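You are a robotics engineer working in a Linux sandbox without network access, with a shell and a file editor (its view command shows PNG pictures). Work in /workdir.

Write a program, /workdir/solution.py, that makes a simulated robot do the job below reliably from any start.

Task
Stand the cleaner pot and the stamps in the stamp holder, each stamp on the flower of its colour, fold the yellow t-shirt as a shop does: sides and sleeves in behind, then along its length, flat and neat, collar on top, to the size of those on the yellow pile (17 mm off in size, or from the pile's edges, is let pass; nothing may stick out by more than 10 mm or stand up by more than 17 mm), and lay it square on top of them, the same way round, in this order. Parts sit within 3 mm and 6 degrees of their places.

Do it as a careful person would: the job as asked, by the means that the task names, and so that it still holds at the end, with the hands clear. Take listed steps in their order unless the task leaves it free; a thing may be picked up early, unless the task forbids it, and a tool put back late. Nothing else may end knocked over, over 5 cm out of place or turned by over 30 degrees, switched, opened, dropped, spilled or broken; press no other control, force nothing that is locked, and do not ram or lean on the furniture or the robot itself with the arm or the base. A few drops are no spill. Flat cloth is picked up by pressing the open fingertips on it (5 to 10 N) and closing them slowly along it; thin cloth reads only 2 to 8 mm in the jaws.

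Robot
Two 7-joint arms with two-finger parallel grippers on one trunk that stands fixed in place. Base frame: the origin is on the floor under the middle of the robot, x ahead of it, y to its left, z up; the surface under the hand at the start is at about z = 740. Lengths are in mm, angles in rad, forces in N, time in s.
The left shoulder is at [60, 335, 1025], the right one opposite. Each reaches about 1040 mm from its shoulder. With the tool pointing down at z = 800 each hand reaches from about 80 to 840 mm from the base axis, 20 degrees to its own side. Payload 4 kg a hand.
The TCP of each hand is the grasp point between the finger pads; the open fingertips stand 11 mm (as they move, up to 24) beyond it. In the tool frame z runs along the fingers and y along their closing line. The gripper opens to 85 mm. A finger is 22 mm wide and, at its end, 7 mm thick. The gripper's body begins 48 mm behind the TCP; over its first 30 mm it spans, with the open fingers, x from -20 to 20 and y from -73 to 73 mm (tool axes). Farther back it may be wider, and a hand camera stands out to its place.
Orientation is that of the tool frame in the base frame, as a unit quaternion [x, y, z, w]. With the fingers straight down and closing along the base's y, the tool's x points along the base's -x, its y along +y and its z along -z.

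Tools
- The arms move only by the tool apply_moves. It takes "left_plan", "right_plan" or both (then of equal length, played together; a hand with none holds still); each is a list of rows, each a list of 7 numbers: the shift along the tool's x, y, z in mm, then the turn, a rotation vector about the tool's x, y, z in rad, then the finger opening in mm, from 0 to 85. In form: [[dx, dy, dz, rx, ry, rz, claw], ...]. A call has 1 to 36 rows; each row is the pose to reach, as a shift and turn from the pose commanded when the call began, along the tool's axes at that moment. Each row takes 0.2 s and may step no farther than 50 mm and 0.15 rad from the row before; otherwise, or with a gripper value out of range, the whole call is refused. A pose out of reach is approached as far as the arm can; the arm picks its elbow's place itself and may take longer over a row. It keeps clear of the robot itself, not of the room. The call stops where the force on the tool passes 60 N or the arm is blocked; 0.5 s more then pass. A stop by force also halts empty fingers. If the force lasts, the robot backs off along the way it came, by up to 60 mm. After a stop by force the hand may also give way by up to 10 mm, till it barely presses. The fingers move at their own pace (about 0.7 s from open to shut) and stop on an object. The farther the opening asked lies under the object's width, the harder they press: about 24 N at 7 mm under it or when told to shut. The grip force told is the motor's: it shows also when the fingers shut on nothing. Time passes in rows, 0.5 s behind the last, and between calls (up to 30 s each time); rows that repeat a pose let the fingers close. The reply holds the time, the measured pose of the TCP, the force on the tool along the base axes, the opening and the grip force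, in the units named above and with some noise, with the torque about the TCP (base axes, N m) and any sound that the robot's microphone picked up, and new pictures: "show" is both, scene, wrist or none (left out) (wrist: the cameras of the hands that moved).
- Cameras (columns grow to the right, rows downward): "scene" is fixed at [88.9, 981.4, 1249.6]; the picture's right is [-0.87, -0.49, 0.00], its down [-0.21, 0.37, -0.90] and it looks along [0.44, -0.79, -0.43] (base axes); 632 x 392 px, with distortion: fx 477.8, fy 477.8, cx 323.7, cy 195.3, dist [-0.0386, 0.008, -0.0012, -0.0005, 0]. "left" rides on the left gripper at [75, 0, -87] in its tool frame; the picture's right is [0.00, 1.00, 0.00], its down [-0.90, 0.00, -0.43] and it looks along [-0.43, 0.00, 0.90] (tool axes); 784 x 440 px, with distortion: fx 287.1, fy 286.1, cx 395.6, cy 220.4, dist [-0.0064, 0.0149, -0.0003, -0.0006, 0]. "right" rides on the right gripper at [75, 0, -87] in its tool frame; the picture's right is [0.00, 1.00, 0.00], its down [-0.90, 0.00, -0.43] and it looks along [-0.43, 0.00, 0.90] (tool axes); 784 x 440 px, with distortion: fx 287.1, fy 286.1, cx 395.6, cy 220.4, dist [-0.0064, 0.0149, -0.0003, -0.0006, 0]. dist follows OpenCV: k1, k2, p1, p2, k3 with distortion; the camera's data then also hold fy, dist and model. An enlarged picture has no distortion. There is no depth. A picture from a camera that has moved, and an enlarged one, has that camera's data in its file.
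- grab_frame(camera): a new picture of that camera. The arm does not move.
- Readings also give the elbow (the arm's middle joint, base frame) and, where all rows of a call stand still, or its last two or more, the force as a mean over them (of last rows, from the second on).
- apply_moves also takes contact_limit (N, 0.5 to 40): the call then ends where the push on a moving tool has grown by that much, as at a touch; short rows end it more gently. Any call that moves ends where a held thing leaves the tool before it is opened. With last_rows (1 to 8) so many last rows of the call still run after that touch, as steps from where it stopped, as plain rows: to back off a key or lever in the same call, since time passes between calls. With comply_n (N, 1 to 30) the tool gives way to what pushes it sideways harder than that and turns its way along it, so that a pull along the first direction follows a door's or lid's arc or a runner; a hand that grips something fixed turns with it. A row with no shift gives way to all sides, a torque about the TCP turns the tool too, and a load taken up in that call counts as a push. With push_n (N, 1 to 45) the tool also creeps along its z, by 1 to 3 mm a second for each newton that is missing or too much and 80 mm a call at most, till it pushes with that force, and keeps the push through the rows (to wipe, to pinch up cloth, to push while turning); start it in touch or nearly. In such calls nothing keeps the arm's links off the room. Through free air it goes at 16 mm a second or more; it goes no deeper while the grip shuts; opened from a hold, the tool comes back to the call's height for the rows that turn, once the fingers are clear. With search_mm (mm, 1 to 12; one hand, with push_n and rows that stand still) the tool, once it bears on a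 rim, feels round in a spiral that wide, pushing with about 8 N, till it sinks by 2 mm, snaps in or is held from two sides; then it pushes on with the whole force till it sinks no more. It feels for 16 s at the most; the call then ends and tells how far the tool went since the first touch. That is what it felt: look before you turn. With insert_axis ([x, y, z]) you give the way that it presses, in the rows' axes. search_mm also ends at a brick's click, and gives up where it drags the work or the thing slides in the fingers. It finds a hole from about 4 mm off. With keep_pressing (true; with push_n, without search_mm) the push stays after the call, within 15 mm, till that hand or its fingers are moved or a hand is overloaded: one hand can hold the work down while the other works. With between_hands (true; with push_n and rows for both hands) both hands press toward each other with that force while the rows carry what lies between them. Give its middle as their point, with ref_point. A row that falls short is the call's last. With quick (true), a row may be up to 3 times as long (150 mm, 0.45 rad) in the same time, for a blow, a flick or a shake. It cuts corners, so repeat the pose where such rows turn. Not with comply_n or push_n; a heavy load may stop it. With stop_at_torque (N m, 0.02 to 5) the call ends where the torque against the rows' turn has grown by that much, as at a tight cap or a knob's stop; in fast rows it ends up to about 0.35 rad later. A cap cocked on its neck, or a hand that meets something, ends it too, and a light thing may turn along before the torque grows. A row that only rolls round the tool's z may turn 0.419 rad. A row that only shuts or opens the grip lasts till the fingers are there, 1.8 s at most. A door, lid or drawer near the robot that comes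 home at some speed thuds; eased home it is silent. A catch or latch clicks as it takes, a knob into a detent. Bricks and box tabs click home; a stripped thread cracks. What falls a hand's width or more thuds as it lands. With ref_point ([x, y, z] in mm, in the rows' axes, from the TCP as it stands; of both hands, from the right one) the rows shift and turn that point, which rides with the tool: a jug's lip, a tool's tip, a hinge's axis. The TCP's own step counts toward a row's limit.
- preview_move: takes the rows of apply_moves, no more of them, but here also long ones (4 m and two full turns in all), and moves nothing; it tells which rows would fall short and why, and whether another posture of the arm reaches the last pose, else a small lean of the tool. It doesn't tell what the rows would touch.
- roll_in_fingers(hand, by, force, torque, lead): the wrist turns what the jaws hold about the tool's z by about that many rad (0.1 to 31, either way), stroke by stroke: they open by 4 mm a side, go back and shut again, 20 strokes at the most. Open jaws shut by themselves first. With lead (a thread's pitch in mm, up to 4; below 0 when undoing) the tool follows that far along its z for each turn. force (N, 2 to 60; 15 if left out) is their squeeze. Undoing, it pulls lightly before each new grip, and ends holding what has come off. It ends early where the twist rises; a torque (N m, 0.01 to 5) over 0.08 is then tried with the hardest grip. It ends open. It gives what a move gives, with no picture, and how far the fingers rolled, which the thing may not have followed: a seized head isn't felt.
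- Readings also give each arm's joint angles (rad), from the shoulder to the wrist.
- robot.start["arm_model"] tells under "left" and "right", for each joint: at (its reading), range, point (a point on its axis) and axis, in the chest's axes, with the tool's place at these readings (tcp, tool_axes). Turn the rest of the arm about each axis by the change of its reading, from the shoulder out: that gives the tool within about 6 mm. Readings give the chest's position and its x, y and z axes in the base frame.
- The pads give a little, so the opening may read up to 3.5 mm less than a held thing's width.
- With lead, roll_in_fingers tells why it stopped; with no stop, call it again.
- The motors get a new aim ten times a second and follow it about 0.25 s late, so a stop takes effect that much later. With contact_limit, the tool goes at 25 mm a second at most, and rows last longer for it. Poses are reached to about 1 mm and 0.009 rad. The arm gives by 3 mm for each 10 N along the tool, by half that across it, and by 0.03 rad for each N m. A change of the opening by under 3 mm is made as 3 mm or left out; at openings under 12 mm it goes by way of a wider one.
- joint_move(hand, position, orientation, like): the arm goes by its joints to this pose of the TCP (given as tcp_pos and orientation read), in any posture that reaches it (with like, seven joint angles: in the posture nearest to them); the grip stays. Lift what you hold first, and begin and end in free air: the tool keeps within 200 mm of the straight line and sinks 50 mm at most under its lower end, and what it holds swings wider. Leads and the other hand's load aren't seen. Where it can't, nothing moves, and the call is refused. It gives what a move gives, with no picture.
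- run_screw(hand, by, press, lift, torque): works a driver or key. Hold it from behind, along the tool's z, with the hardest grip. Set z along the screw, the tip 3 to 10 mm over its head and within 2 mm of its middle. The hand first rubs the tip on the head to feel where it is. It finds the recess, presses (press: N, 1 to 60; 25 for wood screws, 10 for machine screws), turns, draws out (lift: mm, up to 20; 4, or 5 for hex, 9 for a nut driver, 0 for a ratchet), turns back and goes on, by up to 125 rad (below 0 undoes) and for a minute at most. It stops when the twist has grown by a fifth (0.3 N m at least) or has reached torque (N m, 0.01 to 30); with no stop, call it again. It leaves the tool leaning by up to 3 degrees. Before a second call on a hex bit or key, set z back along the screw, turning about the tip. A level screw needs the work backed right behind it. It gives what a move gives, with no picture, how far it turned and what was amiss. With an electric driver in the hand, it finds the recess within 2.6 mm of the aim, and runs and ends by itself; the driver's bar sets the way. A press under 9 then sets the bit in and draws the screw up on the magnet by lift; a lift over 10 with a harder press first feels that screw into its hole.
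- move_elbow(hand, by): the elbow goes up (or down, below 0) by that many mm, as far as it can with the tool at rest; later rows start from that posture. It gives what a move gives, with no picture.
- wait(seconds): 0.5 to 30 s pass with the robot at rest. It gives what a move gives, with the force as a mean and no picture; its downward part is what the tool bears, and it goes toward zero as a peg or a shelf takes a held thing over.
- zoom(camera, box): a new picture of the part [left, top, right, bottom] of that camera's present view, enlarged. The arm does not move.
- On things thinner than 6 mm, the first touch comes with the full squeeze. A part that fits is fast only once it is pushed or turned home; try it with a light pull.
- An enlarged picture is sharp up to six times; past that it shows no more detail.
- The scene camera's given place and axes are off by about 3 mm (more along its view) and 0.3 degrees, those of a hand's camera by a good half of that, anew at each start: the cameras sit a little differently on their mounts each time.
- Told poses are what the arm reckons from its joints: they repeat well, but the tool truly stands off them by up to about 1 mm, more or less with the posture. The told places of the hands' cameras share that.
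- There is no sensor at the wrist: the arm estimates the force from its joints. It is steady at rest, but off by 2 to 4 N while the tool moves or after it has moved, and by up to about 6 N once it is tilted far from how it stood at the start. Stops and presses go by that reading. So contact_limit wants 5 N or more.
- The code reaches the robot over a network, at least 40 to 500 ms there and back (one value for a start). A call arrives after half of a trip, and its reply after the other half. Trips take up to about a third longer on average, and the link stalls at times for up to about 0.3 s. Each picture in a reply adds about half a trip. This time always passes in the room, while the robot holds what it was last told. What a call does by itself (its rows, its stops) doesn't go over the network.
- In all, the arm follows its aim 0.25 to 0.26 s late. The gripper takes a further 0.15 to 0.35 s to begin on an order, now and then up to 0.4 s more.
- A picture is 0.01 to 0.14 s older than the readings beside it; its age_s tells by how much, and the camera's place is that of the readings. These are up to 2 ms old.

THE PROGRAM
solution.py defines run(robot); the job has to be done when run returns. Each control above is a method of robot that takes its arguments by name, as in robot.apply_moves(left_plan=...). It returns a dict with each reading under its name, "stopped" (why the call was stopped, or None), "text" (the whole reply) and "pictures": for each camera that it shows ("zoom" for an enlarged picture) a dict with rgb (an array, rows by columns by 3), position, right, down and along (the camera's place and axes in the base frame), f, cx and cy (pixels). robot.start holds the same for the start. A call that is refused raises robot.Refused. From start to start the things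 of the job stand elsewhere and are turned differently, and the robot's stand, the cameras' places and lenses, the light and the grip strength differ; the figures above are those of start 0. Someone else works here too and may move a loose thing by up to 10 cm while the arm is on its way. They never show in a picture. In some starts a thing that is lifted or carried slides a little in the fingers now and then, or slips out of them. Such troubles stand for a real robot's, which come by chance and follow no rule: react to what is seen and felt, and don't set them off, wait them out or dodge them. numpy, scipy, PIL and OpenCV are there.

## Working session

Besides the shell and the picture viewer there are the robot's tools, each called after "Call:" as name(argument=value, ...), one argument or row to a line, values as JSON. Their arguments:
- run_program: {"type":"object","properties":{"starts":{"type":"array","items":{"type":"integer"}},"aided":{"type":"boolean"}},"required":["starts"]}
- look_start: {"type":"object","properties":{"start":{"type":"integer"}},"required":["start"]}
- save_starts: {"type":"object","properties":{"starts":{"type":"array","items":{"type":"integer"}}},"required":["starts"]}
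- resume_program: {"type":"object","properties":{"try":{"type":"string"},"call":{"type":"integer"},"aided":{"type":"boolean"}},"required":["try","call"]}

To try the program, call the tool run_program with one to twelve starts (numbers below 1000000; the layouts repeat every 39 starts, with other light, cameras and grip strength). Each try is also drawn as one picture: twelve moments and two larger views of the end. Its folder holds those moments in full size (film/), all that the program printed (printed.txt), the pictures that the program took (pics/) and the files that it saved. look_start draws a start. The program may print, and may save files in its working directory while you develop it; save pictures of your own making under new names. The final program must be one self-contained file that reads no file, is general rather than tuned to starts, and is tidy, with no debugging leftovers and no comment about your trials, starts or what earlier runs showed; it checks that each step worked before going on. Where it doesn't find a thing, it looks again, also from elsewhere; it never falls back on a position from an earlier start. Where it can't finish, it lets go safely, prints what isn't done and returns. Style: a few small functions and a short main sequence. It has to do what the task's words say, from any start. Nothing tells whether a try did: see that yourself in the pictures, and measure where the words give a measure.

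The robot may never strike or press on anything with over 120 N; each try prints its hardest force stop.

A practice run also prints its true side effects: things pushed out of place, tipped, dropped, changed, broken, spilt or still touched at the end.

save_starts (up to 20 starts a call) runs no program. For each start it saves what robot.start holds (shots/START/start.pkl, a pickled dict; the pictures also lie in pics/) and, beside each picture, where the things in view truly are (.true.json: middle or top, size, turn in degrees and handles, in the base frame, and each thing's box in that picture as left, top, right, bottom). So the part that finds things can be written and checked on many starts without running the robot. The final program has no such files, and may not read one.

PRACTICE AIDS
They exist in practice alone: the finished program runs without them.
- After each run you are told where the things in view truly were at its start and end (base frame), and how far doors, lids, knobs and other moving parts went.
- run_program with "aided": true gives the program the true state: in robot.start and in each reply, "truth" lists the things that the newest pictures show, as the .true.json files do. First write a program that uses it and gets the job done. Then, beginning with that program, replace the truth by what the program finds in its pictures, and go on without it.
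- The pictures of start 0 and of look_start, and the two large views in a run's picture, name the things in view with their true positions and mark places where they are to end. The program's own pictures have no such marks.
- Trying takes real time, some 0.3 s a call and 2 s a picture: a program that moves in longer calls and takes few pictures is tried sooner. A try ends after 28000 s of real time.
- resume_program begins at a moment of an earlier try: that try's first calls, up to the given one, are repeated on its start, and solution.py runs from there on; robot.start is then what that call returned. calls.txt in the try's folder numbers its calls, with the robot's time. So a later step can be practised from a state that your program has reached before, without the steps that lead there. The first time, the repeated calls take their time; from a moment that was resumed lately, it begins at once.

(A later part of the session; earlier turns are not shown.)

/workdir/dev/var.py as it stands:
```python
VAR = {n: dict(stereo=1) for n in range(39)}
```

```bash
cd /workdir; wc -l dev/lib.py dev/vis.py dev/task1.py dev/task2.py dev/wrap.py dev/var.py; cat dev/build.sh; cat dev/lib.py
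```

```text
  261 dev/lib.py
  311 dev/vis.py
  244 dev/task1.py
  334 dev/task2.py
  121 dev/wrap.py
    1 dev/var.py
 1272 total
#!/bin/sh
cd /workdir/dev
if [ "$1" = final ]; then cat lib.py vis.py task1.py task2.py > ../solution.py; else cat lib.py vis.py task1.py task2.py wrap.py var.py $1 > ../solution.py; fi
python3 -m pyflakes ../solution.py 2>/dev/null; python3 -m py_compile ../solution.py
from collections import Counter
from contextlib import suppress

import cv2
import numpy as np
from scipy.optimize import least_squares, linear_sum_assignment
from scipy.spatial.transform import Rotation

HANDS = ("left", "right")
Z = np.array([0.0, 0.0, 1.0])
DOWN = Rotation.from_quat([0, 1, 0, 0])
FINGER, WRIST = 24.0, 309.0
UPPER_ARM, FOREARM = 420.8, 314.3
EYE, SIGHT = np.array([75.0, 0.0, -111.0]), np.array([-0.2, 0.0, 0.98])
TILTS = sorted(np.arange(-60, 66, 1.0), key=lambda t: abs(t - 0.1))
TABLE, CLEAR = 740.0, 850.0


class Undone(Exception):
    pass


def heading(angle):
    return np.array([np.cos(np.radians(angle)), np.sin(np.radians(angle)), 0.0])


def bearing(v):
    return np.degrees(np.arctan2(v[1], v[0]))


def wrap(angle, period=360):
    return (angle + period / 2) % period - period / 2


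def ease(t):
    t = np.clip(t, 0, 1)
    return t * t * (3 - 2 * t)


def steps(n):
    return np.arange(1, n + 1) / n


def pose(tip, yaw, claw, tilt=(0, 0)):
    """Fingertip place, tilt (the way the fingers point off the vertical, degrees), yaw (0: camera at -x) and opening."""
    return np.r_[tip, tilt[0], tilt[1], yaw, claw].astype(float)


def raised(p, by=0.0, claw=None):
    return np.r_[p[:3] + by * Z, p[3:6], p[6] if claw is None else claw]


def moved(p, by):
    return np.r_[p[:3] + by, p[3:]]


def backed(p, by, claw=None):
    return np.r_[p[:3] - by * axis_of(p), p[3:6], p[6] if claw is None else claw]


def turn_of(p):
    return Rotation.from_rotvec(np.radians([p[4], -p[3], 0])) * Rotation.from_euler("z", p[5], degrees=True) * DOWN


def axis_of(p):
    angle = np.radians(np.hypot(p[3], p[4]))
    return np.r_[np.radians(p[3:5]) * np.sinc(angle / np.pi), -np.cos(angle)]


def tcp_of(p):
    return p[:3] - FINGER * axis_of(p)


class Arm:
    def __init__(self, start, hand):
        m = start["arm_model"][hand]
        self.hand, self.side = hand, 1 if hand == "left" else -1
        self.at, self.limit = np.array(m["at"]), np.array(m["range"])
        self.point, self.axis = np.array(m["point"]) + start["chest position"], np.array(m["axis"])
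        self.tcp, self.axes = np.array(m["tcp"]) + start["chest position"], np.array(m["tool_axes"]).T
        self.shoulder = self.point[1]
        self.parked = pose((420, 560 * self.side, 1000), 180, 85)

    def forward(self, q):
        turns = Rotation.from_rotvec(self.axis * (q - self.at)[:, None]).as_matrix()
        r, t, joints = np.eye(3), np.zeros(3), []
        for turn, p in zip(turns, self.point):
            joints.append(r @ p + t)
            t = t + r @ (p - turn @ p)
            r = r @ turn
        return r @ self.tcp + t, r @ self.axes, np.array(joints)

    def wrist(self, p):
        return p[:3] - (WRIST + FINGER) * axis_of(p)

    def middle_yaw(self, p):
        return bearing(self.wrist(p) - self.shoulder) + 180

    def posture(self, p, swivel=15.0):
        """Joint angles for a pose, with the elbow up and a little outward."""
        want = turn_of(p).as_matrix()
        along = self.wrist(p) - self.shoulder
        out = heading(bearing(along) + 90 * self.side)
        up = np.cross(along / np.linalg.norm(along), out) * self.side
        normal = out * np.cos(np.radians(swivel)) - up * np.sin(np.radians(swivel))

        def miss(q):
            tcp, axes, joints = self.forward(q)
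            return np.r_[tcp - tcp_of(p), 200 * (axes - want).ravel(), 0.03 * (joints[3] - joints[1]) @ normal]
        low, high = self.limit[:, 0] + 0.06, self.limit[:, 1] - 0.06
        low[3] = 0.25
        roll = -self.side * np.radians(wrap(p[5] - self.middle_yaw(p)))
        seed = np.clip([-np.radians(bearing(along)) * self.side, 0.7, 0, 1.2, 0, 1.2, roll], low + 0.01, high - 0.01)
        return least_squares(miss, seed, bounds=(low, high), max_nfev=40).x

    def strain(self, p):
        """How far a pose lies outside the arm's comfortable range; not above 0 within it."""
        along, axis = self.wrist(p) - self.shoulder, axis_of(p)
        d, out = np.linalg.norm(along), heading(bearing(along))
        slope = np.arccos(np.clip((d * d + FOREARM ** 2 - UPPER_ARM ** 2) / (2 * d * FOREARM), -1, 1)) - np.arcsin(along[2] / d)
        bend = np.arccos(np.clip((out * np.cos(slope) - Z * np.sin(slope)) @ axis, -1, 1))
        pitch = np.arctan2(-axis[2], axis @ out) - slope
        return max(d - 715, 275 - d, 300 * (bend - 1.9), 300 * (0.2 - pitch), 2 * (abs(p[5] - self.middle_yaw(p)) - 160))

    def easiest(self, poses):
        """The first pose that the arm reaches well, else the one that strains it least."""
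        tried = []
        for p in poses:
            tried.append((self.strain(p), p))
            if tried[-1][0] <= 0:
                break
        return min(tried, key=lambda t: t[0])[1]

    def eased(self, p, way=None):
        """The pose with the least extra tilt (along way, else along the arm) that the arm reaches well."""
        way = heading(bearing(p[:3] - self.shoulder)) if way is None else way
        return self.easiest(p + np.r_[0, 0, 0, tilt * way[:2], 0, 0] for tilt in TILTS)

    def viewpoint(self, centre, distance, yaw=180):
        """A pose that has a point in the upper half of the picture, clear of the fingers, seen as steeply as the arm allows."""
        way = heading(bearing(centre - self.shoulder))
        turns = (pose((0, 0, 0), yaw, 85, tilt * way - 11 * heading(yaw)) for tilt in TILTS)
        return self.easiest(np.r_[centre - turn_of(p).apply(EYE + distance * SIGHT), p[3:]] for p in turns)


class Rig:
    def __init__(self, robot):
        self.robot, self.read = robot, dict(robot.start)
        self.arms = {h: Arm(robot.start, h) for h in HANDS}
        self.mounts = {h: self.mount(h, robot.start["pictures"][h]) for h in HANDS}
        self.gains, self.nearer = {}, dict.fromkeys(HANDS, 0.0)
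        self.claw = {h: float(np.clip(self.read[h + "_width"], 0, 85)) for h in HANDS}

    def take(self, reply):
        self.read.update(reply)
        return reply

    def width(self, hand):
        return self.read[hand + "_width"]

    def in_tool(self, hand, way):
        return Rotation.from_quat(self.read[hand + "_orientation"]).inv().apply(way)

    def mount(self, hand, cam):
        axes = {k: self.in_tool(hand, cam[k]) for k in ("right", "down", "along")}
        return dict(cam, position=self.in_tool(hand, np.subtract(cam["position"], self.read[hand + "_tcp_pos"])), **axes)

    def at(self, hand):
        turn = Rotation.from_quat(self.read[hand + "_orientation"])
        z, arm = turn.apply(Z), self.arms[hand]
        tilt = heading(bearing(z)) * np.degrees(np.arccos(np.clip(-z[2], -1, 1)))
        x = (Rotation.from_rotvec(np.radians([-tilt[1], tilt[0], 0])) * turn).apply([-1, 0, 0])
        p = pose(self.read[hand + "_tcp_pos"] + FINGER * z, bearing(x), self.claw[hand], tilt)
        near = arm.middle_yaw(p) - arm.side * np.degrees(self.read[hand + "_joint angles"][6])
        p[5] = near + wrap(p[5] - near)
        return p

    def rows(self, hand, poses):
        back = Rotation.from_quat(self.read[hand + "_orientation"]).inv()
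        return [np.r_[back.apply(tcp_of(p) - self.read[hand + "_tcp_pos"]), (back * turn_of(p)).as_rotvec(), p[6]].tolist() for p in poses]

    def play(self, **call):
        try:
            reply = self.take(self.robot.apply_moves(**call))
        except self.robot.Refused:
            self.take(self.robot.wait(seconds=0.5))
            return False
        return not reply["stopped"] and "out of reach" not in reply["text"]

    def go(self, ways, step=46.0, **options):
        """Takes the hands through their lists of poses, together. False if they were stopped or fell short."""
        ways = {h: np.atleast_2d(w) for h, w in ways.items()}
        tracks = {h: [self.at(h)] for h in ways}
        for i in range(max(map(len, ways.values()))):
            legs = {h: (tracks[h][-1], w[min(i, len(w) - 1)]) for h, w in ways.items()}
            n = max(max(np.linalg.norm(tcp_of(b) - tcp_of(a)) / step, np.linalg.norm((b - a)[3:6]) / 7.5) for a, b in legs.values())
            for h, (a, b) in legs.items():
                tracks[h] += [np.r_[(a + (b - a) * t)[:6], b[6]] for t in steps(max(1, int(np.ceil(n))))]
        for i in range(1, len(next(iter(tracks.values()))), 36):
            self.claw.update({h: t[i:i + 36][-1][6] for h, t in tracks.items()})
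            if not self.play(**{h + "_plan": self.rows(h, t[i:i + 36]) for h, t in tracks.items()}, **options):
                return False
        return True

    def jump(self, hand, p):
        try:
            self.take(self.robot.joint_move(hand=hand, position=tcp_of(p).tolist(), orientation=turn_of(p).as_quat().tolist(),
                                            like=self.arms[hand].posture(p).tolist()))
        except self.robot.Refused:
            pass
        return self.go({hand: p})

    def over(self, hand, p):
        return self.arms[hand].eased(raised(p, max(CLEAR - p[2], 0)))

    def travel(self, **goals):
        """Takes hands to their poses above the things on the table; a hand without a goal gets out of the way first."""
        in_way = any(h not in goals and np.abs(self.at(h) - a.parked)[:6].max() > 20 for h, a in self.arms.items())
        for group in ({h: raised(a.parked, claw=self.claw[h]) for h, a in self.arms.items() if in_way}, goals):
            ways = {h: [raised(self.over(h, self.at(h)), claw=p[6]), self.over(h, p), p] for h, p in group.items()}
            if ways and not self.go(ways):
                self.go({h: self.arms[h].eased(raised(self.at(h), 50)) for h in group})
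                if not all(self.jump(h, self.over(h, p)) and self.go({h: p}) for h, p in group.items()):
                    raise Undone("an arm cannot get to its place")

    def look(self, hand, centre=None, radius=None):
        """A picture from a hand's camera; with a centre and a radius, of that part alone."""
        if centre is None:
            cam = self.robot.grab_frame(camera=hand)["pictures"][hand]
            self.gains.setdefault(hand, white_balance(cam["rgb"]))
        else:
            mount, point = self.mounts[hand], self.in_tool(hand, centre - self.read[hand + "_tcp_pos"])
            size = np.array(mount["rgb"].shape[1::-1])
            middle, half = np.clip(project(mount, point), 20, size - 20), radius * mount["f"] / np.linalg.norm(point - mount["position"])
            corners = np.clip([middle - half, middle + half], 0, size)
            cam = self.robot.zoom(camera=hand, box=corners.astype(int).ravel().tolist())["pictures"]["zoom"]
        return dict(cam, position=cam["position"] + self.nearer[hand] * np.array(cam["along"]), gain=exposed(cam["rgb"], self.gains[hand]), claw=self.claw[hand])

    def view(self, hand, centre, distance, yaw=180):
        self.travel(**{hand: self.arms[hand].viewpoint(np.asarray(centre, float), distance, yaw)})
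        return self.look(hand)

    def search(self, hands, spot, what, first=(630, 335, 580)):
        """Looks over the table from one place after another until spot finds something in a picture."""
        for x, y, distance in (first, (760, 335, 540), (440, 335, 520), (600, 40, 600), (440, 40, 520), (460, 560, 420), (620, 260, 400)):
            for hand in hands:
                found = spot(self.view(hand, (x, y * self.arms[hand].side, TABLE), distance))
                if found is not None:
                    return found
        raise Undone(f"the {what} is nowhere to be seen")


def project(cam, pts):
    d = np.asarray(pts, float) - cam["position"]
    z = np.maximum(d @ cam["along"], 1e-3)
    x, y = d @ cam["right"] / z, d @ cam["down"] / z
    k1, k2, p1, p2, k3 = cam.get("dist", np.zeros(5))
    r2 = np.minimum(x * x + y * y, 4.0)
    s = 1 + r2 * (k1 + r2 * (k2 + r2 * k3))
    return np.stack([cam["cx"] + cam["f"] * (x * s + 2 * p1 * x * y + p2 * (r2 + 2 * x * x)),
                     cam["cy"] + cam.get("fy", cam["f"]) * (y * s + p1 * (r2 + 2 * y * y) + 2 * p2 * x * y)], -1)
```

```bash
cd /workdir; cat dev/vis.py
```

```text
TABLE_COLOUR = np.array([95, 120, 145]) / 255
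HUES = dict(red=1, orange=24, green=133, blue=220, purple=268, pink=329)
VIVID = dict(red=(0.4, 0.25), orange=(0.62, 0.38), green=(0.25, 0.15), blue=(0.5, 0.3), purple=(0.25, 0.15), pink=(0.15, 0.1))


class Place:
    """A point and a heading: u runs along the heading, v to its left."""

    def __init__(self, origin, angle=0.0):
        self.origin, self.angle = np.array(origin, float), float(angle)

    def __call__(self, u=0.0, v=0.0, z=0.0):
        return self.origin + np.multiply.outer(u, heading(self.angle)) + np.multiply.outer(v, heading(self.angle + 90)) + np.multiply.outer(z, Z)

    def local(self, points):
        return (np.asarray(points) - self.origin) @ np.stack([heading(self.angle), heading(self.angle + 90)], 1)

    def moved(self, u=0.0, v=0.0, z=0.0, turn=0.0):
        return Place(self(u, v, z), self.angle + turn)


def box(length, width):
    return np.array([(1, 1), (1, -1), (-1, -1), (-1, 1)]) * (length / 2, width / 2)


def disc(radius):
    return radius * np.array([heading(a)[:2] for a in range(0, 360, 15)])


def solid(*slices):
    return np.vstack([np.c_[shape, np.full(len(shape), z)] for z, shape in slices])


def white_balance(rgb):
    """Gains that give the table, the bluest large thing in view, its usual colour."""
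    pixels = rgb[:len(rgb) * 4 // 7].reshape(-1, 3) + 4.0
    pixels = pixels[pixels.sum(1) > 130]
    blueness = pixels[:, 2] / pixels[:, 0]
    return TABLE_COLOUR / np.median(pixels[blueness > np.percentile(blueness, 70)], 0)


def exposed(rgb, gain):
    """The gains scaled so that the table has its usual brightness in this picture."""
    colours = Colours((rgb[::4, ::4] * gain).astype(np.float32))
    return gain * TABLE_COLOUR[2] / np.median(colours.val[colours.bare]) if colours.bare.mean() > 0.03 else gain


def sample(cam, pixels):
    return cv2.remap(cam["rgb"].astype(np.float32), pixels.astype(np.float32), None, cv2.INTER_LINEAR) * cam["gain"].astype(np.float32)


class Colours:
    def __init__(self, rgb):
        self.hue, self.sat, self.val = np.moveaxis(cv2.cvtColor(rgb, cv2.COLOR_RGB2HSV), -1, 0)
        self.bare = self.near(211, 24) & (self.sat > 0.2) & (self.sat < 0.5) & (self.val > 0.2)
        self.yellow = self.near(50, 13) & (self.sat > 0.33)
        self.brown = self.near(18, 22) & (self.sat > 0.2) & (self.val < 0.55)
        self.wood = self.near(27, 12) & (self.sat > 0.3)
        self.grey = (self.sat < 0.19) & (self.val > 0) & (self.val < 0.5)

    def near(self, hue, within):
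        return np.abs(wrap(self.hue - hue)) < within

    def coloured(self, name):
        """Where a stamp's colour shows; in bright light pink turns pale and bluish."""
        vivid = (self.sat > VIVID[name][0]) | (self.sat * self.val > VIVID[name][1])
        pale = (name == "pink") & self.near(298, 20) & (self.sat > 0.1) & (self.sat < 0.3) & (self.val > 0.55)
        return self.near(HUES[name] + (8 if name == "blue" else 0), 12 if name in ("red", "orange", "blue") else 22) & vivid & (self.val > 0.2) | pale

    def knob(self, name):
        """As coloured, with the glare that takes the colour out of a pink knob."""
        return self.coloured(name) | (name == "pink") & self.near(290, 60) & (self.val > 0.62)


class Plan(Colours):
    """A picture laid flat on the level plane through a place; rows run along its u, columns along its v."""

    def __init__(self, cam, place, half, grain):
        self.place, self.grain = place, grain
        self.u, self.v = np.meshgrid(*(np.arange(-h, h + grain / 2, grain) for h in half), indexing="ij")
        points = place(self.u, self.v)
        pixels = project(cam, points)
        rays = (points - cam["position"]) @ np.stack([cam["right"], cam["down"], cam["along"]], 1)
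        between_fingers = (np.abs(rays[..., 0]) < (cam["claw"] / 270 - 0.01) * rays[..., 2]) & (rays[..., 1] < 0.5 * rays[..., 2])
        self.seen = np.all((pixels >= 0) & (pixels <= np.array(cam["rgb"].shape[1::-1]) - 1), -1) & ((rays[..., 1] < 0.13 * rays[..., 2]) | between_fingers)
        self.rgb = sample(cam, pixels) * self.seen[..., None]
        super().__init__(self.rgb)

    def cloth(self):
        printed = np.any([self.coloured(c) for c in HUES], 0) | self.near(HUES["blue"] + 8, 10)
        return self.yellow & (self.val > 0.2) | printed & (self.share(self.yellow, disc(30)) > 0.2)

    def table(self):
        """The table top with all that stands on it."""
        _, parts, sizes, _ = cv2.connectedComponentsWithStats(cv2.morphologyEx(self.bare.astype(np.uint8), cv2.MORPH_OPEN, np.ones((5, 5))))
        sizes = np.r_[0, sizes[1:, cv2.CC_STAT_AREA]]
        points, top = cv2.findNonZero((sizes > 0.15 * sizes.max()).astype(np.uint8)[parts]), np.zeros(parts.shape, np.uint8)
        return top > 0 if points is None else cv2.fillConvexPoly(top, cv2.convexHull(points), 1) > 0

    def share(self, mask, outline, angle=0.0, rim=0.0):
        """For each point, the share of an outline laid there (with rim: of a band around it) that the mask fills."""
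        n = int((np.hypot(*outline.T).max() + rim) / self.grain) + 2
        corners = Place((0, 0, 0), angle)(*outline.T)[:, 1::-1] / self.grain + n
        kernel = cv2.fillPoly(np.zeros((2 * n + 1,) * 2, np.uint8), [np.round(corners * 16).astype(np.int32)], 1, shift=4)
        if rim:
            away = cv2.distanceTransform(1 - kernel, cv2.DIST_L2, 5) * self.grain
            kernel = (away > rim / 2) & (away <= rim)
        return cv2.filter2D(mask.astype(np.float32), -1, kernel.astype(np.float32) / kernel.sum(), borderType=cv2.BORDER_CONSTANT)

    def peak(self, score, angle=0.0):
        i = np.unravel_index(np.argmax(score), score.shape)
        return float(score[i]), self.place.moved(self.u[i], self.v[i], turn=angle)

    def match(self, mask, outline, angles, rim):
        """The place where the mask fills the outline best and least of what lies around it, and a score up to 1."""
        peaks = [self.peak(self.share(mask, outline, a) - self.share(mask, outline, a, rim), a) for a in angles]
        return max(peaks, key=lambda peak: peak[0])


def fit_outline(cam, corners, place, reach, any_height=False):
    """Shifts and turns a convex solid until its outline meets the edges against the table. Gives the share that does."""
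    for span in reach * np.array([1, 1, 0.5, 0.5, 0.25, 0.25]):
        ring = corners[cv2.convexHull(project(cam, place(*corners.T)).astype(np.float32), returnPoints=False).ravel()]
        along = np.r_[0, np.cumsum(np.linalg.norm(np.roll(ring, -1, 0) - ring, axis=1))]
        points, ahead = (np.stack([np.interp(along[-1] * steps(160) + d, along[:-1], c, period=along[-1]) for c in ring.T]) for d in (0, 0.1))
        pixels = project(cam, place(*points))
        normal = (project(cam, place(*ahead)) - pixels)[:, ::-1] * (1, -1)
        normal /= np.linalg.norm(normal, axis=1, keepdims=True)
        scale = cam["f"] / ((place.origin - cam["position"]) @ cam["along"])
        offsets = np.arange(-span * scale - 4, span * scale + 4, 0.5)
        line = cv2.blur(sample(cam, pixels[:, None] + offsets[:, None] * normal[:, None]), (3, 1))
        colours, warm = Colours(line), np.log((line[..., 0] + 0.03) / (line[..., 2] + 0.03))
        if corners is POT:
            edge = np.linalg.norm(line[:, 8:-2] - line[:, 2:-8], axis=2) * (colours.bare | colours.yellow)[:, 10:]
        else:
            edge = (warm[:, 2:-8] - warm[:, 8:-2]) * (warm[:, :-10] > 0.15) * np.where(colours.bare, 0.3, 0.15 * (warm < 0))[:, 10:]
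        crest = np.maximum(edge - 0.7 * edge.max(1, keepdims=True), 0) * (np.abs(np.arange(edge.shape[1]) - edge.argmax(1)[:, None]) < 8)
        miss, found = crest @ offsets[5:-5] / (crest.sum(1) + 1e-9) / scale, edge.max(1) > 0.04
        slopes = np.stack([((project(cam, place.moved(*step)(*points)) - pixels) * normal).sum(1) / scale for step in np.diag([1, 1, any_height, 1])], 1)
        fit = least_squares(lambda x: np.r_[(slopes @ x - miss)[found], 0.05 * x], np.zeros(4), loss="cauchy", f_scale=span / 5)
        place = place.moved(*fit.x)
    return float(np.mean(found & (np.abs(slopes @ fit.x - miss) < 0.8))), place


HOLDER = solid((0, box(190, 184)), (22, box(190, 184)))
BLOCK = solid((0.5, box(31, 39)), (2, box(32, 40)), (15, box(32, 40)), (16, box(30, 38)))
POT = solid((0.5, disc(19.5)), (46, disc(20.5)), (57.5, disc(20.5)))
POT_POCKET, POCKETS, POCKET_FLOOR = (62, 0), [(u, v) for u in (0, -66) for v in (58, 0, -58)], 13


def on_table(place):
    return Place(np.r_[place.origin[:2], TABLE], place.angle)


def whole_table(cam, height, grain):
    return Plan(cam, Place((650, cam["position"][1], TABLE + height)), (500, 600), grain)


def spot_edge(cam):
    """How far ahead the table begins."""
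    plan = whole_table(cam, 0, 4)
    return min(plan.place(plan.u, plan.v)[plan.table()][:, 0], default=None)


def spot_holder(cam):
    plan = whole_table(cam, 20, 4)
    score, place = plan.match(plan.brown & plan.table(), box(190, 184), range(-45, 45, 5), 30)
    return on_table(place) if score > 0.5 else None


def read_labels(cam, place):
    """How plainly all flowers but the faintest show, the flowers' colours pocket by pocket, and the place."""
    plans = [Plan(cam, place.moved(u, v, POCKET_FLOOR), (12, 12), 0.5) for u, v in POCKETS]
    shares = np.array([[plan.coloured(c).mean() for c in HUES] for plan in plans])
    pockets, colours = linear_sum_assignment(-shares)
    return np.sort(shares[pockets, colours])[1], [list(HUES)[c] for c in colours], place


def spot_shared_patch(cam, shoulders, holder):
    """A free patch that both arms reach: bare table if there is any, else a plain part of the spread t-shirt."""
    plan = whole_table(cam, 0, 4)
    points = plan.place(plan.u, plan.v)
    bare = (plan.share(plan.bare, disc(48)) > 0.99) & (plan.share(plan.bare | plan.cloth(), disc(72)) > 0.97) & np.any(holder.local(points) < (0, -340), -1)
    on_shirt = (plan.share(plan.yellow, disc(45)) > 0.98) & (plan.share(plan.cloth(), disc(115)) > 0.98)
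    farthest = np.max([np.linalg.norm((points - s)[..., :2], axis=-1) for s in shoulders], 0)
    score, place = plan.peak((bare + 0.001 * on_shirt) * (865 - farthest))
    return place if score > 0 else None


def spot_room(cam, shoulder):
    plan = whole_table(cam, 0, 4)
    away = np.linalg.norm((plan.place(plan.u, plan.v) - shoulder)[..., :2], axis=-1)
    score, place = plan.peak((plan.share(plan.bare, disc(55)) > 0.99) * (plan.share(plan.bare, disc(130)) - np.abs(away - 540) / 1500) * (away < 690))
    return place if score > 0 else None


def clear_of_prints(plan, holder, name):
    """Where no picture can be taken for the thing: the leaflet behind the holder shows them all, the t-shirt the stamps' colours."""
    u, v = np.moveaxis(holder.local(plan.place(plan.u, plan.v)), -1, 0)
    return (u < 100) | (v < -300) if name == "pot" else (u < 120) & (v > -310)


def match_lying(plan, name, where):
    """Where the pot or a stamp lies on its side, heading for its top, and a score up to 1."""
    if name == "pot":
        white = (plan.sat < 0.19) & (plan.val > 0.5)
        parts = (plan.grey, box(8, 30) + (8, 0), 0), (white, box(40, 32) - (21, 0), 0), (~white, box(58, 42) - (15, 0), 24)
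    else:
        parts = (plan.knob(name), disc(10), 0), (plan.wood & (plan.val > 0.4), box(14, 28) - (30, 0), 0)
    peaks = (plan.peak(np.prod([plan.share(mask, shape, a, rim) for mask, shape, rim in parts], 0) * where, a) for a in range(-180, 180, 10))
    return max(peaks, key=lambda peak: peak[0])


def match_standing(plan, name, where=1):
    """Where the lid of the pot or the knob of a stamp shows from above, and a score up to 1."""
    top, shape = (plan.grey, disc(19)) if name == "pot" else (plan.knob(name), disc(11))
    foot = 1 if name == "pot" else plan.share(plan.wood & plan.near(32, 8), disc(22)) > 0.1
    return plan.peak((plan.share(top, shape) - 0.5 * plan.share(top, shape, rim=12)) * foot * where)


def spot_stamp(cam, colour, holder):
    plan = whole_table(cam, 42, 2)
    knob, there = plan.coloured(colour), holder.local(plan.place(plan.u, plan.v))
    alone = (plan.share(plan.bare, disc(30), rim=30) > 0.25) & (plan.share(plan.wood, disc(26)) > 0.1)
    score, place = plan.peak((plan.share(knob, disc(12)) - 0.5 * plan.share(knob, disc(12), rim=18)) * alone * (np.abs(there).max(-1) > 105) * (there[..., 0] < 120))
    return on_table(place) if score > 0.3 else None


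def spot_pot(cam, holder):
    plan = whole_table(cam, 55, 2)
    alone = (plan.share(plan.bare | plan.yellow, disc(25), rim=36) > 0.47) & clear_of_prints(plan, holder, "pot") & (plan.share(plan.table(), disc(20)) > 0.5)
    score, place = plan.peak((plan.share(plan.grey, disc(20)) - plan.share(plan.grey, disc(20), rim=20)) * alone)
    return on_table(place) if score > 0.65 else None


def knob_colour(cam, place):
    plan = Plan(cam, place.moved(z=44), (13, 13), 0.5)
    inside = np.hypot(plan.u, plan.v) < 12
    shares = {c: plan.coloured(c)[inside].mean() for c in HUES}
    return max(shares, key=shares.get) if max(shares.values()) > 0.05 else None


def fit_stamp(cam, near):
    return max((fit_outline(cam, BLOCK, near.moved(turn=a), 10) for a in range(0, 180, 30)), key=lambda fit: fit[0])


SHIRT = np.array([(0, 166), (260, 166), (248, 205), (342, 260), (408, 140), (450, 53), (435, 0)])
SHIRT = np.vstack([SHIRT, SHIRT[-2::-1] * (1, -1)]) - (232, 0)
PILE, PILE_TOP = (229, 189), 35
PRINT = dict(red=(42, 0), pink=(0, 0), orange=(13, 40), blue=(13, -40))


def fit_shirt(cam, near=None):
    plan = Plan(cam, near.moved(z=4), (300, 320), 1.5) if near else whole_table(cam, 4, 5)
    score, place = plan.match(plan.cloth(), SHIRT, np.arange(-5, 5.1, 0.5) if near else range(-180, 180, 6), 24)
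    return on_table(place) if score > (0.85 if near else 0.55) else None


def fit_print(plan, angles):
    """The place of the flower print, at its middle flower and heading for the collar, and a score up to 1."""
    flowers = {c: (plan.near(HUES[c], 16) & (plan.sat > 0.12) | plan.coloured(c)) & (plan.share(plan.yellow, disc(45)) > 0.2) for c in PRINT}
    return max((plan.peak(sum(plan.share(flowers[c], disc(19) + at, a) for c, at in PRINT.items()) / len(PRINT), a) for a in angles), key=lambda peak: peak[0])


def spot_pile(cam):
    plan = whole_table(cam, PILE_TOP, 4)
    score, place = plan.match(plan.cloth(), box(*PILE), range(-90, 90, 6), 30)
    return place if score > 0.55 else None


def fit_pile(cam, near):
    _, rough = fit_print(Plan(cam, near, (170, 170), 2), range(0, 360, 6))
    score, flower = fit_print(Plan(cam, rough, (80, 80), 0.8), np.arange(-6, 6.1, 0.5))
    return Place(flower(71), wrap(flower.angle)) if score > 0.55 else None


def cloth_points(plan, apart=None):
    """The points of the largest piece of cloth in a plan, leaving out the pile at the place apart."""
    mask = plan.cloth()
    if apart:
        mask &= np.any(np.abs(apart.local(plan.place(plan.u, plan.v))) > np.array(PILE) / 2 + 3, -1)
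    rims = cv2.findContours(cv2.morphologyEx(mask.astype(np.uint8), cv2.MORPH_OPEN, np.ones((3, 3))), cv2.RETR_EXTERNAL, cv2.CHAIN_APPROX_NONE)[0]
    filled = cv2.drawContours(np.zeros(mask.shape, np.uint8), sorted(rims, key=cv2.contourArea)[-1:], -1, 1, -1) > 0
    if filled.sum() < 5000:
        raise Undone("the t-shirt is not where it was laid")
    return plan.place(plan.u[filled], plan.v[filled])


class Cloth:
    """Points of cloth, one to the square millimetre, measured in the axes of a place."""

    def __init__(self, points, place):
        self.points, self.place, self.uv = points, place, place.local(points)

    def corner(self, u, v):
        return self.uv[np.argsort(self.uv @ (u, v))[-5:]].mean(0)

    def span(self, axis, at=None, band=8):
        """The least and greatest coordinate along an axis, overall or about where the other one is at."""
        off = np.zeros(len(self.uv)) if at is None else np.abs(self.uv[:, 1 - axis] - at)
        return np.percentile(self.uv[off <= off.min() + band, axis], (0.2, 99.8))

    def squared(self):
        """The same, measured along its middle line from the middle of its rear edge."""
        rear, front = self.span(0)
        stations = np.linspace(rear + 25, front - 50, 8)
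        slope, offset = np.polyfit(stations, [self.span(1, u).mean() for u in stations], 1)
        middle = self.place.moved(0, offset, turn=np.degrees(np.arctan(slope)))
        return Cloth(self.points, middle.moved(Cloth(self.points, middle).span(0, 0, 70)[0]))
```

```bash
cd /workdir; cat dev/task1.py
```

```text
LIFT = 78


class Thing:
    """The pot or a stamp: its height, where it is gripped, how wide it is there, and where it was last seen."""

    def __init__(self, name):
        self.name, self.is_pot, self.place = name, name == "pot", None
        self.solid, self.top, self.waist, self.width = (POT, 58, 44, 40.5) if self.is_pot else (BLOCK, 48, 35, 23.7)
        self.label, self.ahead = ("cleaner pot", 70) if self.is_pot else (name + " stamp", -130)

    def grip(self, place, lean, height=None, depth=12):
        p = pose(place(z=self.waist if height is None else height), place.angle + 180, self.width + (30 if self.is_pot else 22), lean * heading(place.angle))
        return backed(p, -depth)

    def turns(self, arm, place):
        """The ways round in which the thing may stand at a place, the handiest first."""
        ahead = bearing(place.origin - arm.shoulder)
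        angles = ahead + np.array([0, 30, -30, 60, -60]) if self.is_pot else [wrap(place.angle, 180)]
        return [Place(place.origin, a) for a in angles]

    def plan(self, arm, sources, targets):
        """The least lean of the hand with which it reaches both a source and a target: strain, lean, source, target."""
        def best(places, lean):
            return min(((max(0, *(arm.strain(raised(self.grip(p, lean), z)) for z in (0, LIFT))), p) for p in places), key=lambda b: b[0])
        plans = [(best(sources, lean), best(targets, lean), lean) for lean in TILTS[:90:3] if lean > -25]
        return min(((max(a[0], b[0]), lean, a[1], b[1]) for a, b, lean in plans), key=lambda plan: plan[0])

    def spot(self, cam, holder):
        """Roughly where the thing is, standing on the table or fallen."""
        standing = spot_pot(cam, holder) if self.is_pot else spot_stamp(cam, self.name, holder)
        return standing or (self.spot_fallen(cam, holder) or [None])[0]

    def spot_fallen(self, cam, holder, near=None):
        """The place of its waist and whether it lies, if it lies on its side or stands on the holder or the t-shirt; else None."""
        found = []
        for base, lying in ((0, True), (22, True), (3, False), (18, False)):
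            height = base + (self.width / 2 if lying else self.top - 5)
            plan = Plan(cam, on_table(near).moved(z=height, turn=-near.angle), (110, 110), 1) if near else whole_table(cam, height, 2)
            on_holder = np.abs(holder.local(plan.place(plan.u, plan.v))).max(-1) < 93
            beside = plan.share(plan.bare | plan.yellow if lying else plan.yellow, disc(30), rim=36) > 0.3
            score, place = (match_lying if lying else match_standing)(plan, self.name, on_holder if base > 10 else ~on_holder & beside & clear_of_prints(plan, holder, self.name))
            found.append((score, place if lying else place.moved(z=self.waist - self.top + 5), lying))
        score, place, lying = max(found, key=lambda f: f[0])
        return (place, lying) if score > 0.7 else None

    def fit(self, cam, near, rough=False):
        """The exact place in a close picture, or None."""
        if self.is_pot:
            share, place = fit_outline(cam, POT, near, 13 if rough else 8)
        else:
            share, place = fit_stamp(cam, near) if rough else fit_outline(cam, BLOCK, near, 5)
        return place if share > 0.4 and (self.is_pot or knob_colour(cam, place) == self.name) else None

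    def stands_at(self, cam, pocket):
        score, top = match_standing(Plan(cam, pocket.moved(z=self.top - 3), (45, 45), 0.5), self.name)
        return score > 0.68 and np.hypot(*pocket.local(top())) < 4.5

    def is_held(self, rig, hand):
        return abs(rig.width(hand) - self.width) < 3.5


class Holder:
    def __init__(self, rig):
        self.rig = rig
        cam = self.find()
        _, fitted = fit_outline(cam, HOLDER, self.place, 5, any_height=True)
        rig.nearer["left"] += (TABLE - fitted.origin[2]) / cam["along"][2]
        score, colours, self.place = max((read_labels(cam, self.place.moved(turn=a)) for a in (0, 90, 180, -90)), key=lambda r: r[0])
        if score < 0.15:
            raise Undone("the flowers in the stamp holder cannot be made out")
        self.pockets = dict(zip(map(Thing, ["pot"] + colours), [POT_POCKET] + POCKETS))

    def look(self, reach=6):
        """A close picture of the holder, or None if it is not in its place."""
        self.rig.travel(left=self.rig.arms["left"].viewpoint(self.place(), 290))
        cam = self.rig.look("left", self.place(), 125)
        return cam if self.refit(cam, reach) else None

    def find(self, angle=0.0):
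        for _ in range(3):
            rough = self.rig.search(["left"], spot_holder, "stamp holder")
            self.place = Place(rough.origin, angle + wrap(rough.angle - angle, 90))
            if cam := self.look(12):
                return cam
        raise Undone("the stamp holder cannot be made out")

    def refit(self, cam, reach=6):
        share, place = fit_outline(cam, HOLDER, self.place, reach)
        if share > 0.25:
            self.place = place
        return share > 0.25

    def pocket(self, thing):
        return self.place.moved(*self.pockets[thing], POCKET_FLOOR)

    def lacks(self):
        cam = self.look() or self.find(self.place.angle)
        return [thing for thing in self.pockets if not thing.stands_at(cam, self.pocket(thing))]


def carried(p, source, target):
    """The pose that a hand comes to as what it holds goes from one place to another."""
    turn = Place((0, 0, 0), target.angle - source.angle)
    return pose(target(*source.local(p[:3]), p[2] - source.origin[2]), p[5] + turn.angle, p[6], turn(*p[3:5]))


def held_place(rig, hand, thing, place, p):
    """Where the thing is now, which was at a place when the hand had the pose p."""
    now = rig.at(hand)
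    near = Place(now[:3] + (turn_of(now) * turn_of(p).inv()).apply(place.origin - p[:3]), place.angle + now[5] - p[5])
    share, fitted = fit_outline(rig.look(hand, near(z=15), 40), thing.solid, near, 4)
    return fitted if share > 0.15 else near


def lift(rig, hand, thing):
    """Shuts the fingers on a thing and lifts it. Gives the pose of the grip, or None, with the fingers open, if it is not held."""
    opening = rig.claw[hand]
    rig.go({hand: [raised(rig.at(hand), claw=0)] * 2})
    gripped = rig.at(hand)
    if thing.is_held(rig, hand) and rig.go({hand: raised(gripped, LIFT)}) and thing.is_held(rig, hand):
        return gripped
    rig.go({hand: [raised(rig.at(hand), claw=opening)] * 2})
    return None


def pick(rig, hand, thing, targets):
    """Lifts a standing thing. Gives the place where it hangs and the target that suits the grip, or None if it was not there."""
    arm, above = rig.arms[hand], thing.top - thing.waist + 20
    rig.travel(**{hand: arm.eased(pose(thing.place(z=thing.top + 55), 180 + thing.turns(arm, thing.place)[0].angle * thing.is_pot, 85))})
    place = thing.fit(rig.look(hand, thing.place(z=25), 60), thing.place, rough=True)
    if place is None:
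        return None
    _, lean, source, target = thing.plan(arm, thing.turns(arm, place), targets)
    rig.go({hand: [raised(thing.grip(source, lean), z) for z in (LIFT, above + 4)]})
    place = thing.fit(rig.look(hand, source(z=25), 50), source)
    if place is None:
        return None
    place = Place(place.origin, source.angle if thing.is_pot else place.angle)
    grip = thing.grip(place, lean)
    if not rig.go({hand: [raised(grip, above), grip]}, contact_limit=12) or (gripped := lift(rig, hand, thing)) is None:
        return None
    held = held_place(rig, hand, thing, place, gripped)
    return Place(held.origin, place.angle if thing.is_pot else held.angle), target


def lower(rig, hand, p, above):
    """Lowers a hand gently till what it holds touches. Gives how far above the pose that was."""
    rig.go({hand: [raised(rig.at(hand), 5), raised(p, above), raised(p, above)]})
    rig.go({hand: raised(p, above)})
    rig.go({hand: raised(p, -3)}, step=1.5, contact_limit=6)
    return rig.at(hand)[2] - p[2]


def seat(rig, thing, p):
    """Lowers a thing into its pocket; where it rests on the rim, tries a little to each side."""
    for shift in (0, (-1.2, 0, 0), (0, -1.2, 0), (0, 1.2, 0), (1.2, 0, 0)):
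        above = lower(rig, "left", moved(p, shift), 14)
        if above < 4 or above > 11:
            break
    return above < 4 and thing.is_held(rig, "left")


def release(rig, hand, thing):
    p = raised(rig.at(hand), claw=thing.width + (20 if thing.is_pot else 12))
    rig.go({hand: [p, p, raised(p, 45), rig.arms[hand].eased(raised(p, LIFT))]})


def set_down(rig, hand, thing, p):
    """Puts a thing on the table with the hand in the pose p. False if it was lost on the way."""
    rig.travel(**{hand: raised(p, LIFT, 0)})
    held = thing.is_held(rig, hand)
    if held:
        lower(rig, hand, raised(p, claw=0), 12)
    release(rig, hand, thing)
    return held


def bring_nearer(rig, thing, holder):
    """The right hand puts a thing on a patch that the left one reaches too. Gives that place, or None."""
    shoulders = [a.shoulder for a in rig.arms.values()]
    patch = rig.search(["right"], lambda cam: spot_shared_patch(cam, shoulders, holder.place), "room for the " + thing.label, (holder.place(-170)[0], 40, 540))
    picked = pick(rig, "right", thing, thing.turns(rig.arms["right"], patch))
    return patch if picked and set_down(rig, "right", thing, carried(rig.at("right"), *picked)) else None


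def insert(rig, thing, holder):
    """The left hand takes a thing to its pocket; if it does not sink in there, it is put back. False if it was not found standing."""
    picked = pick(rig, "left", thing, [holder.pocket(thing)])
    if picked is None:
        return False
    held, lifted = picked[0], rig.at("left")
    rig.travel(left=raised(carried(lifted, held, holder.pocket(thing)), LIFT - POCKET_FLOOR))
    if thing.is_held(rig, "left") and holder.refit(rig.look("left")) and seat(rig, thing, carried(lifted, held, holder.pocket(thing))):
        release(rig, "left", thing)
    else:
        set_down(rig, "left", thing, raised(lifted, -LIFT))
    return True


def transfer(rig, hand, thing, start, end):
    rig.travel(**{hand: raised(start, LIFT)})
    rig.go({hand: raised(start, 45)})
    rig.go({hand: start}, contact_limit=10)
    return lift(rig, hand, thing) is not None and set_down(rig, hand, thing, end)


def rescue(rig, hand, thing, holder):
    """Takes a fallen thing to a roomy patch of table and, if it lies, turns it upright there. Gives that place, or None."""
    arm, waist = rig.arms[hand], thing.place
    for distance in (320, 220):
        fallen = thing.spot_fallen(rig.view(hand, waist(), distance), holder, waist)
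        if fallen is None:
            return None
        waist, lying = fallen
    room = rig.search([hand], lambda cam: spot_room(cam, arm.shoulder), "room for the " + thing.label, (560, 540, 520))
    turns, depth, height = np.arange(-180, 181, 20), thing.width / 4, thing.width / 2 if lying else thing.waist
    start = arm.easiest(arm.eased(thing.grip(waist.moved(turn=wrap(waist.angle, 180) - waist.angle + a), 0, 0, depth)) for a in (0, -180, 180))
    ways = [(carried(start, waist, room.moved(z=height, turn=waist.angle + a)), thing.grip(room.moved(turn=wrap(waist.angle + a)), -30, height, depth)) for a in turns]
    end, again = min(ways, key=lambda way: max(arm.strain(raised(p, LIFT)) for p in way))
    upright = min((thing.grip(room.moved(turn=a), 60, depth=depth) for a in turns), key=lambda p: arm.strain(raised(p, LIFT)))
    return room if transfer(rig, hand, thing, start, end) and (not lying or transfer(rig, hand, thing, again, upright)) else None


def advance(rig, thing, holder):
    """Takes a thing one step toward its pocket. Gives its new place on the table, if that is known."""
    hands = HANDS[::-1] if thing.is_pot else HANDS
    thing.place = on_table(thing.place or rig.search(hands, lambda cam: thing.spot(cam, holder.place), thing.label, (holder.place(thing.ahead)[0], 335, 540)))
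    away = {hand: np.linalg.norm((thing.place.origin - arm.shoulder)[:2]) for hand, arm in rig.arms.items()}
    if away["left"] > 870:
        return bring_nearer(rig, thing, holder) or rescue(rig, "right", thing, holder.place)
    return None if insert(rig, thing, holder) else rescue(rig, min(away, key=away.get), thing, holder.place)


def fill_holder(rig, holder):
    tries = Counter()
    while lacking := holder.lacks():
        thing = lacking[0]
        tries[thing] += 1
        if tries[thing] > 10:
            raise Undone(f"the {thing.label} cannot be put in its pocket")
        thing.place = advance(rig, thing, holder)
```

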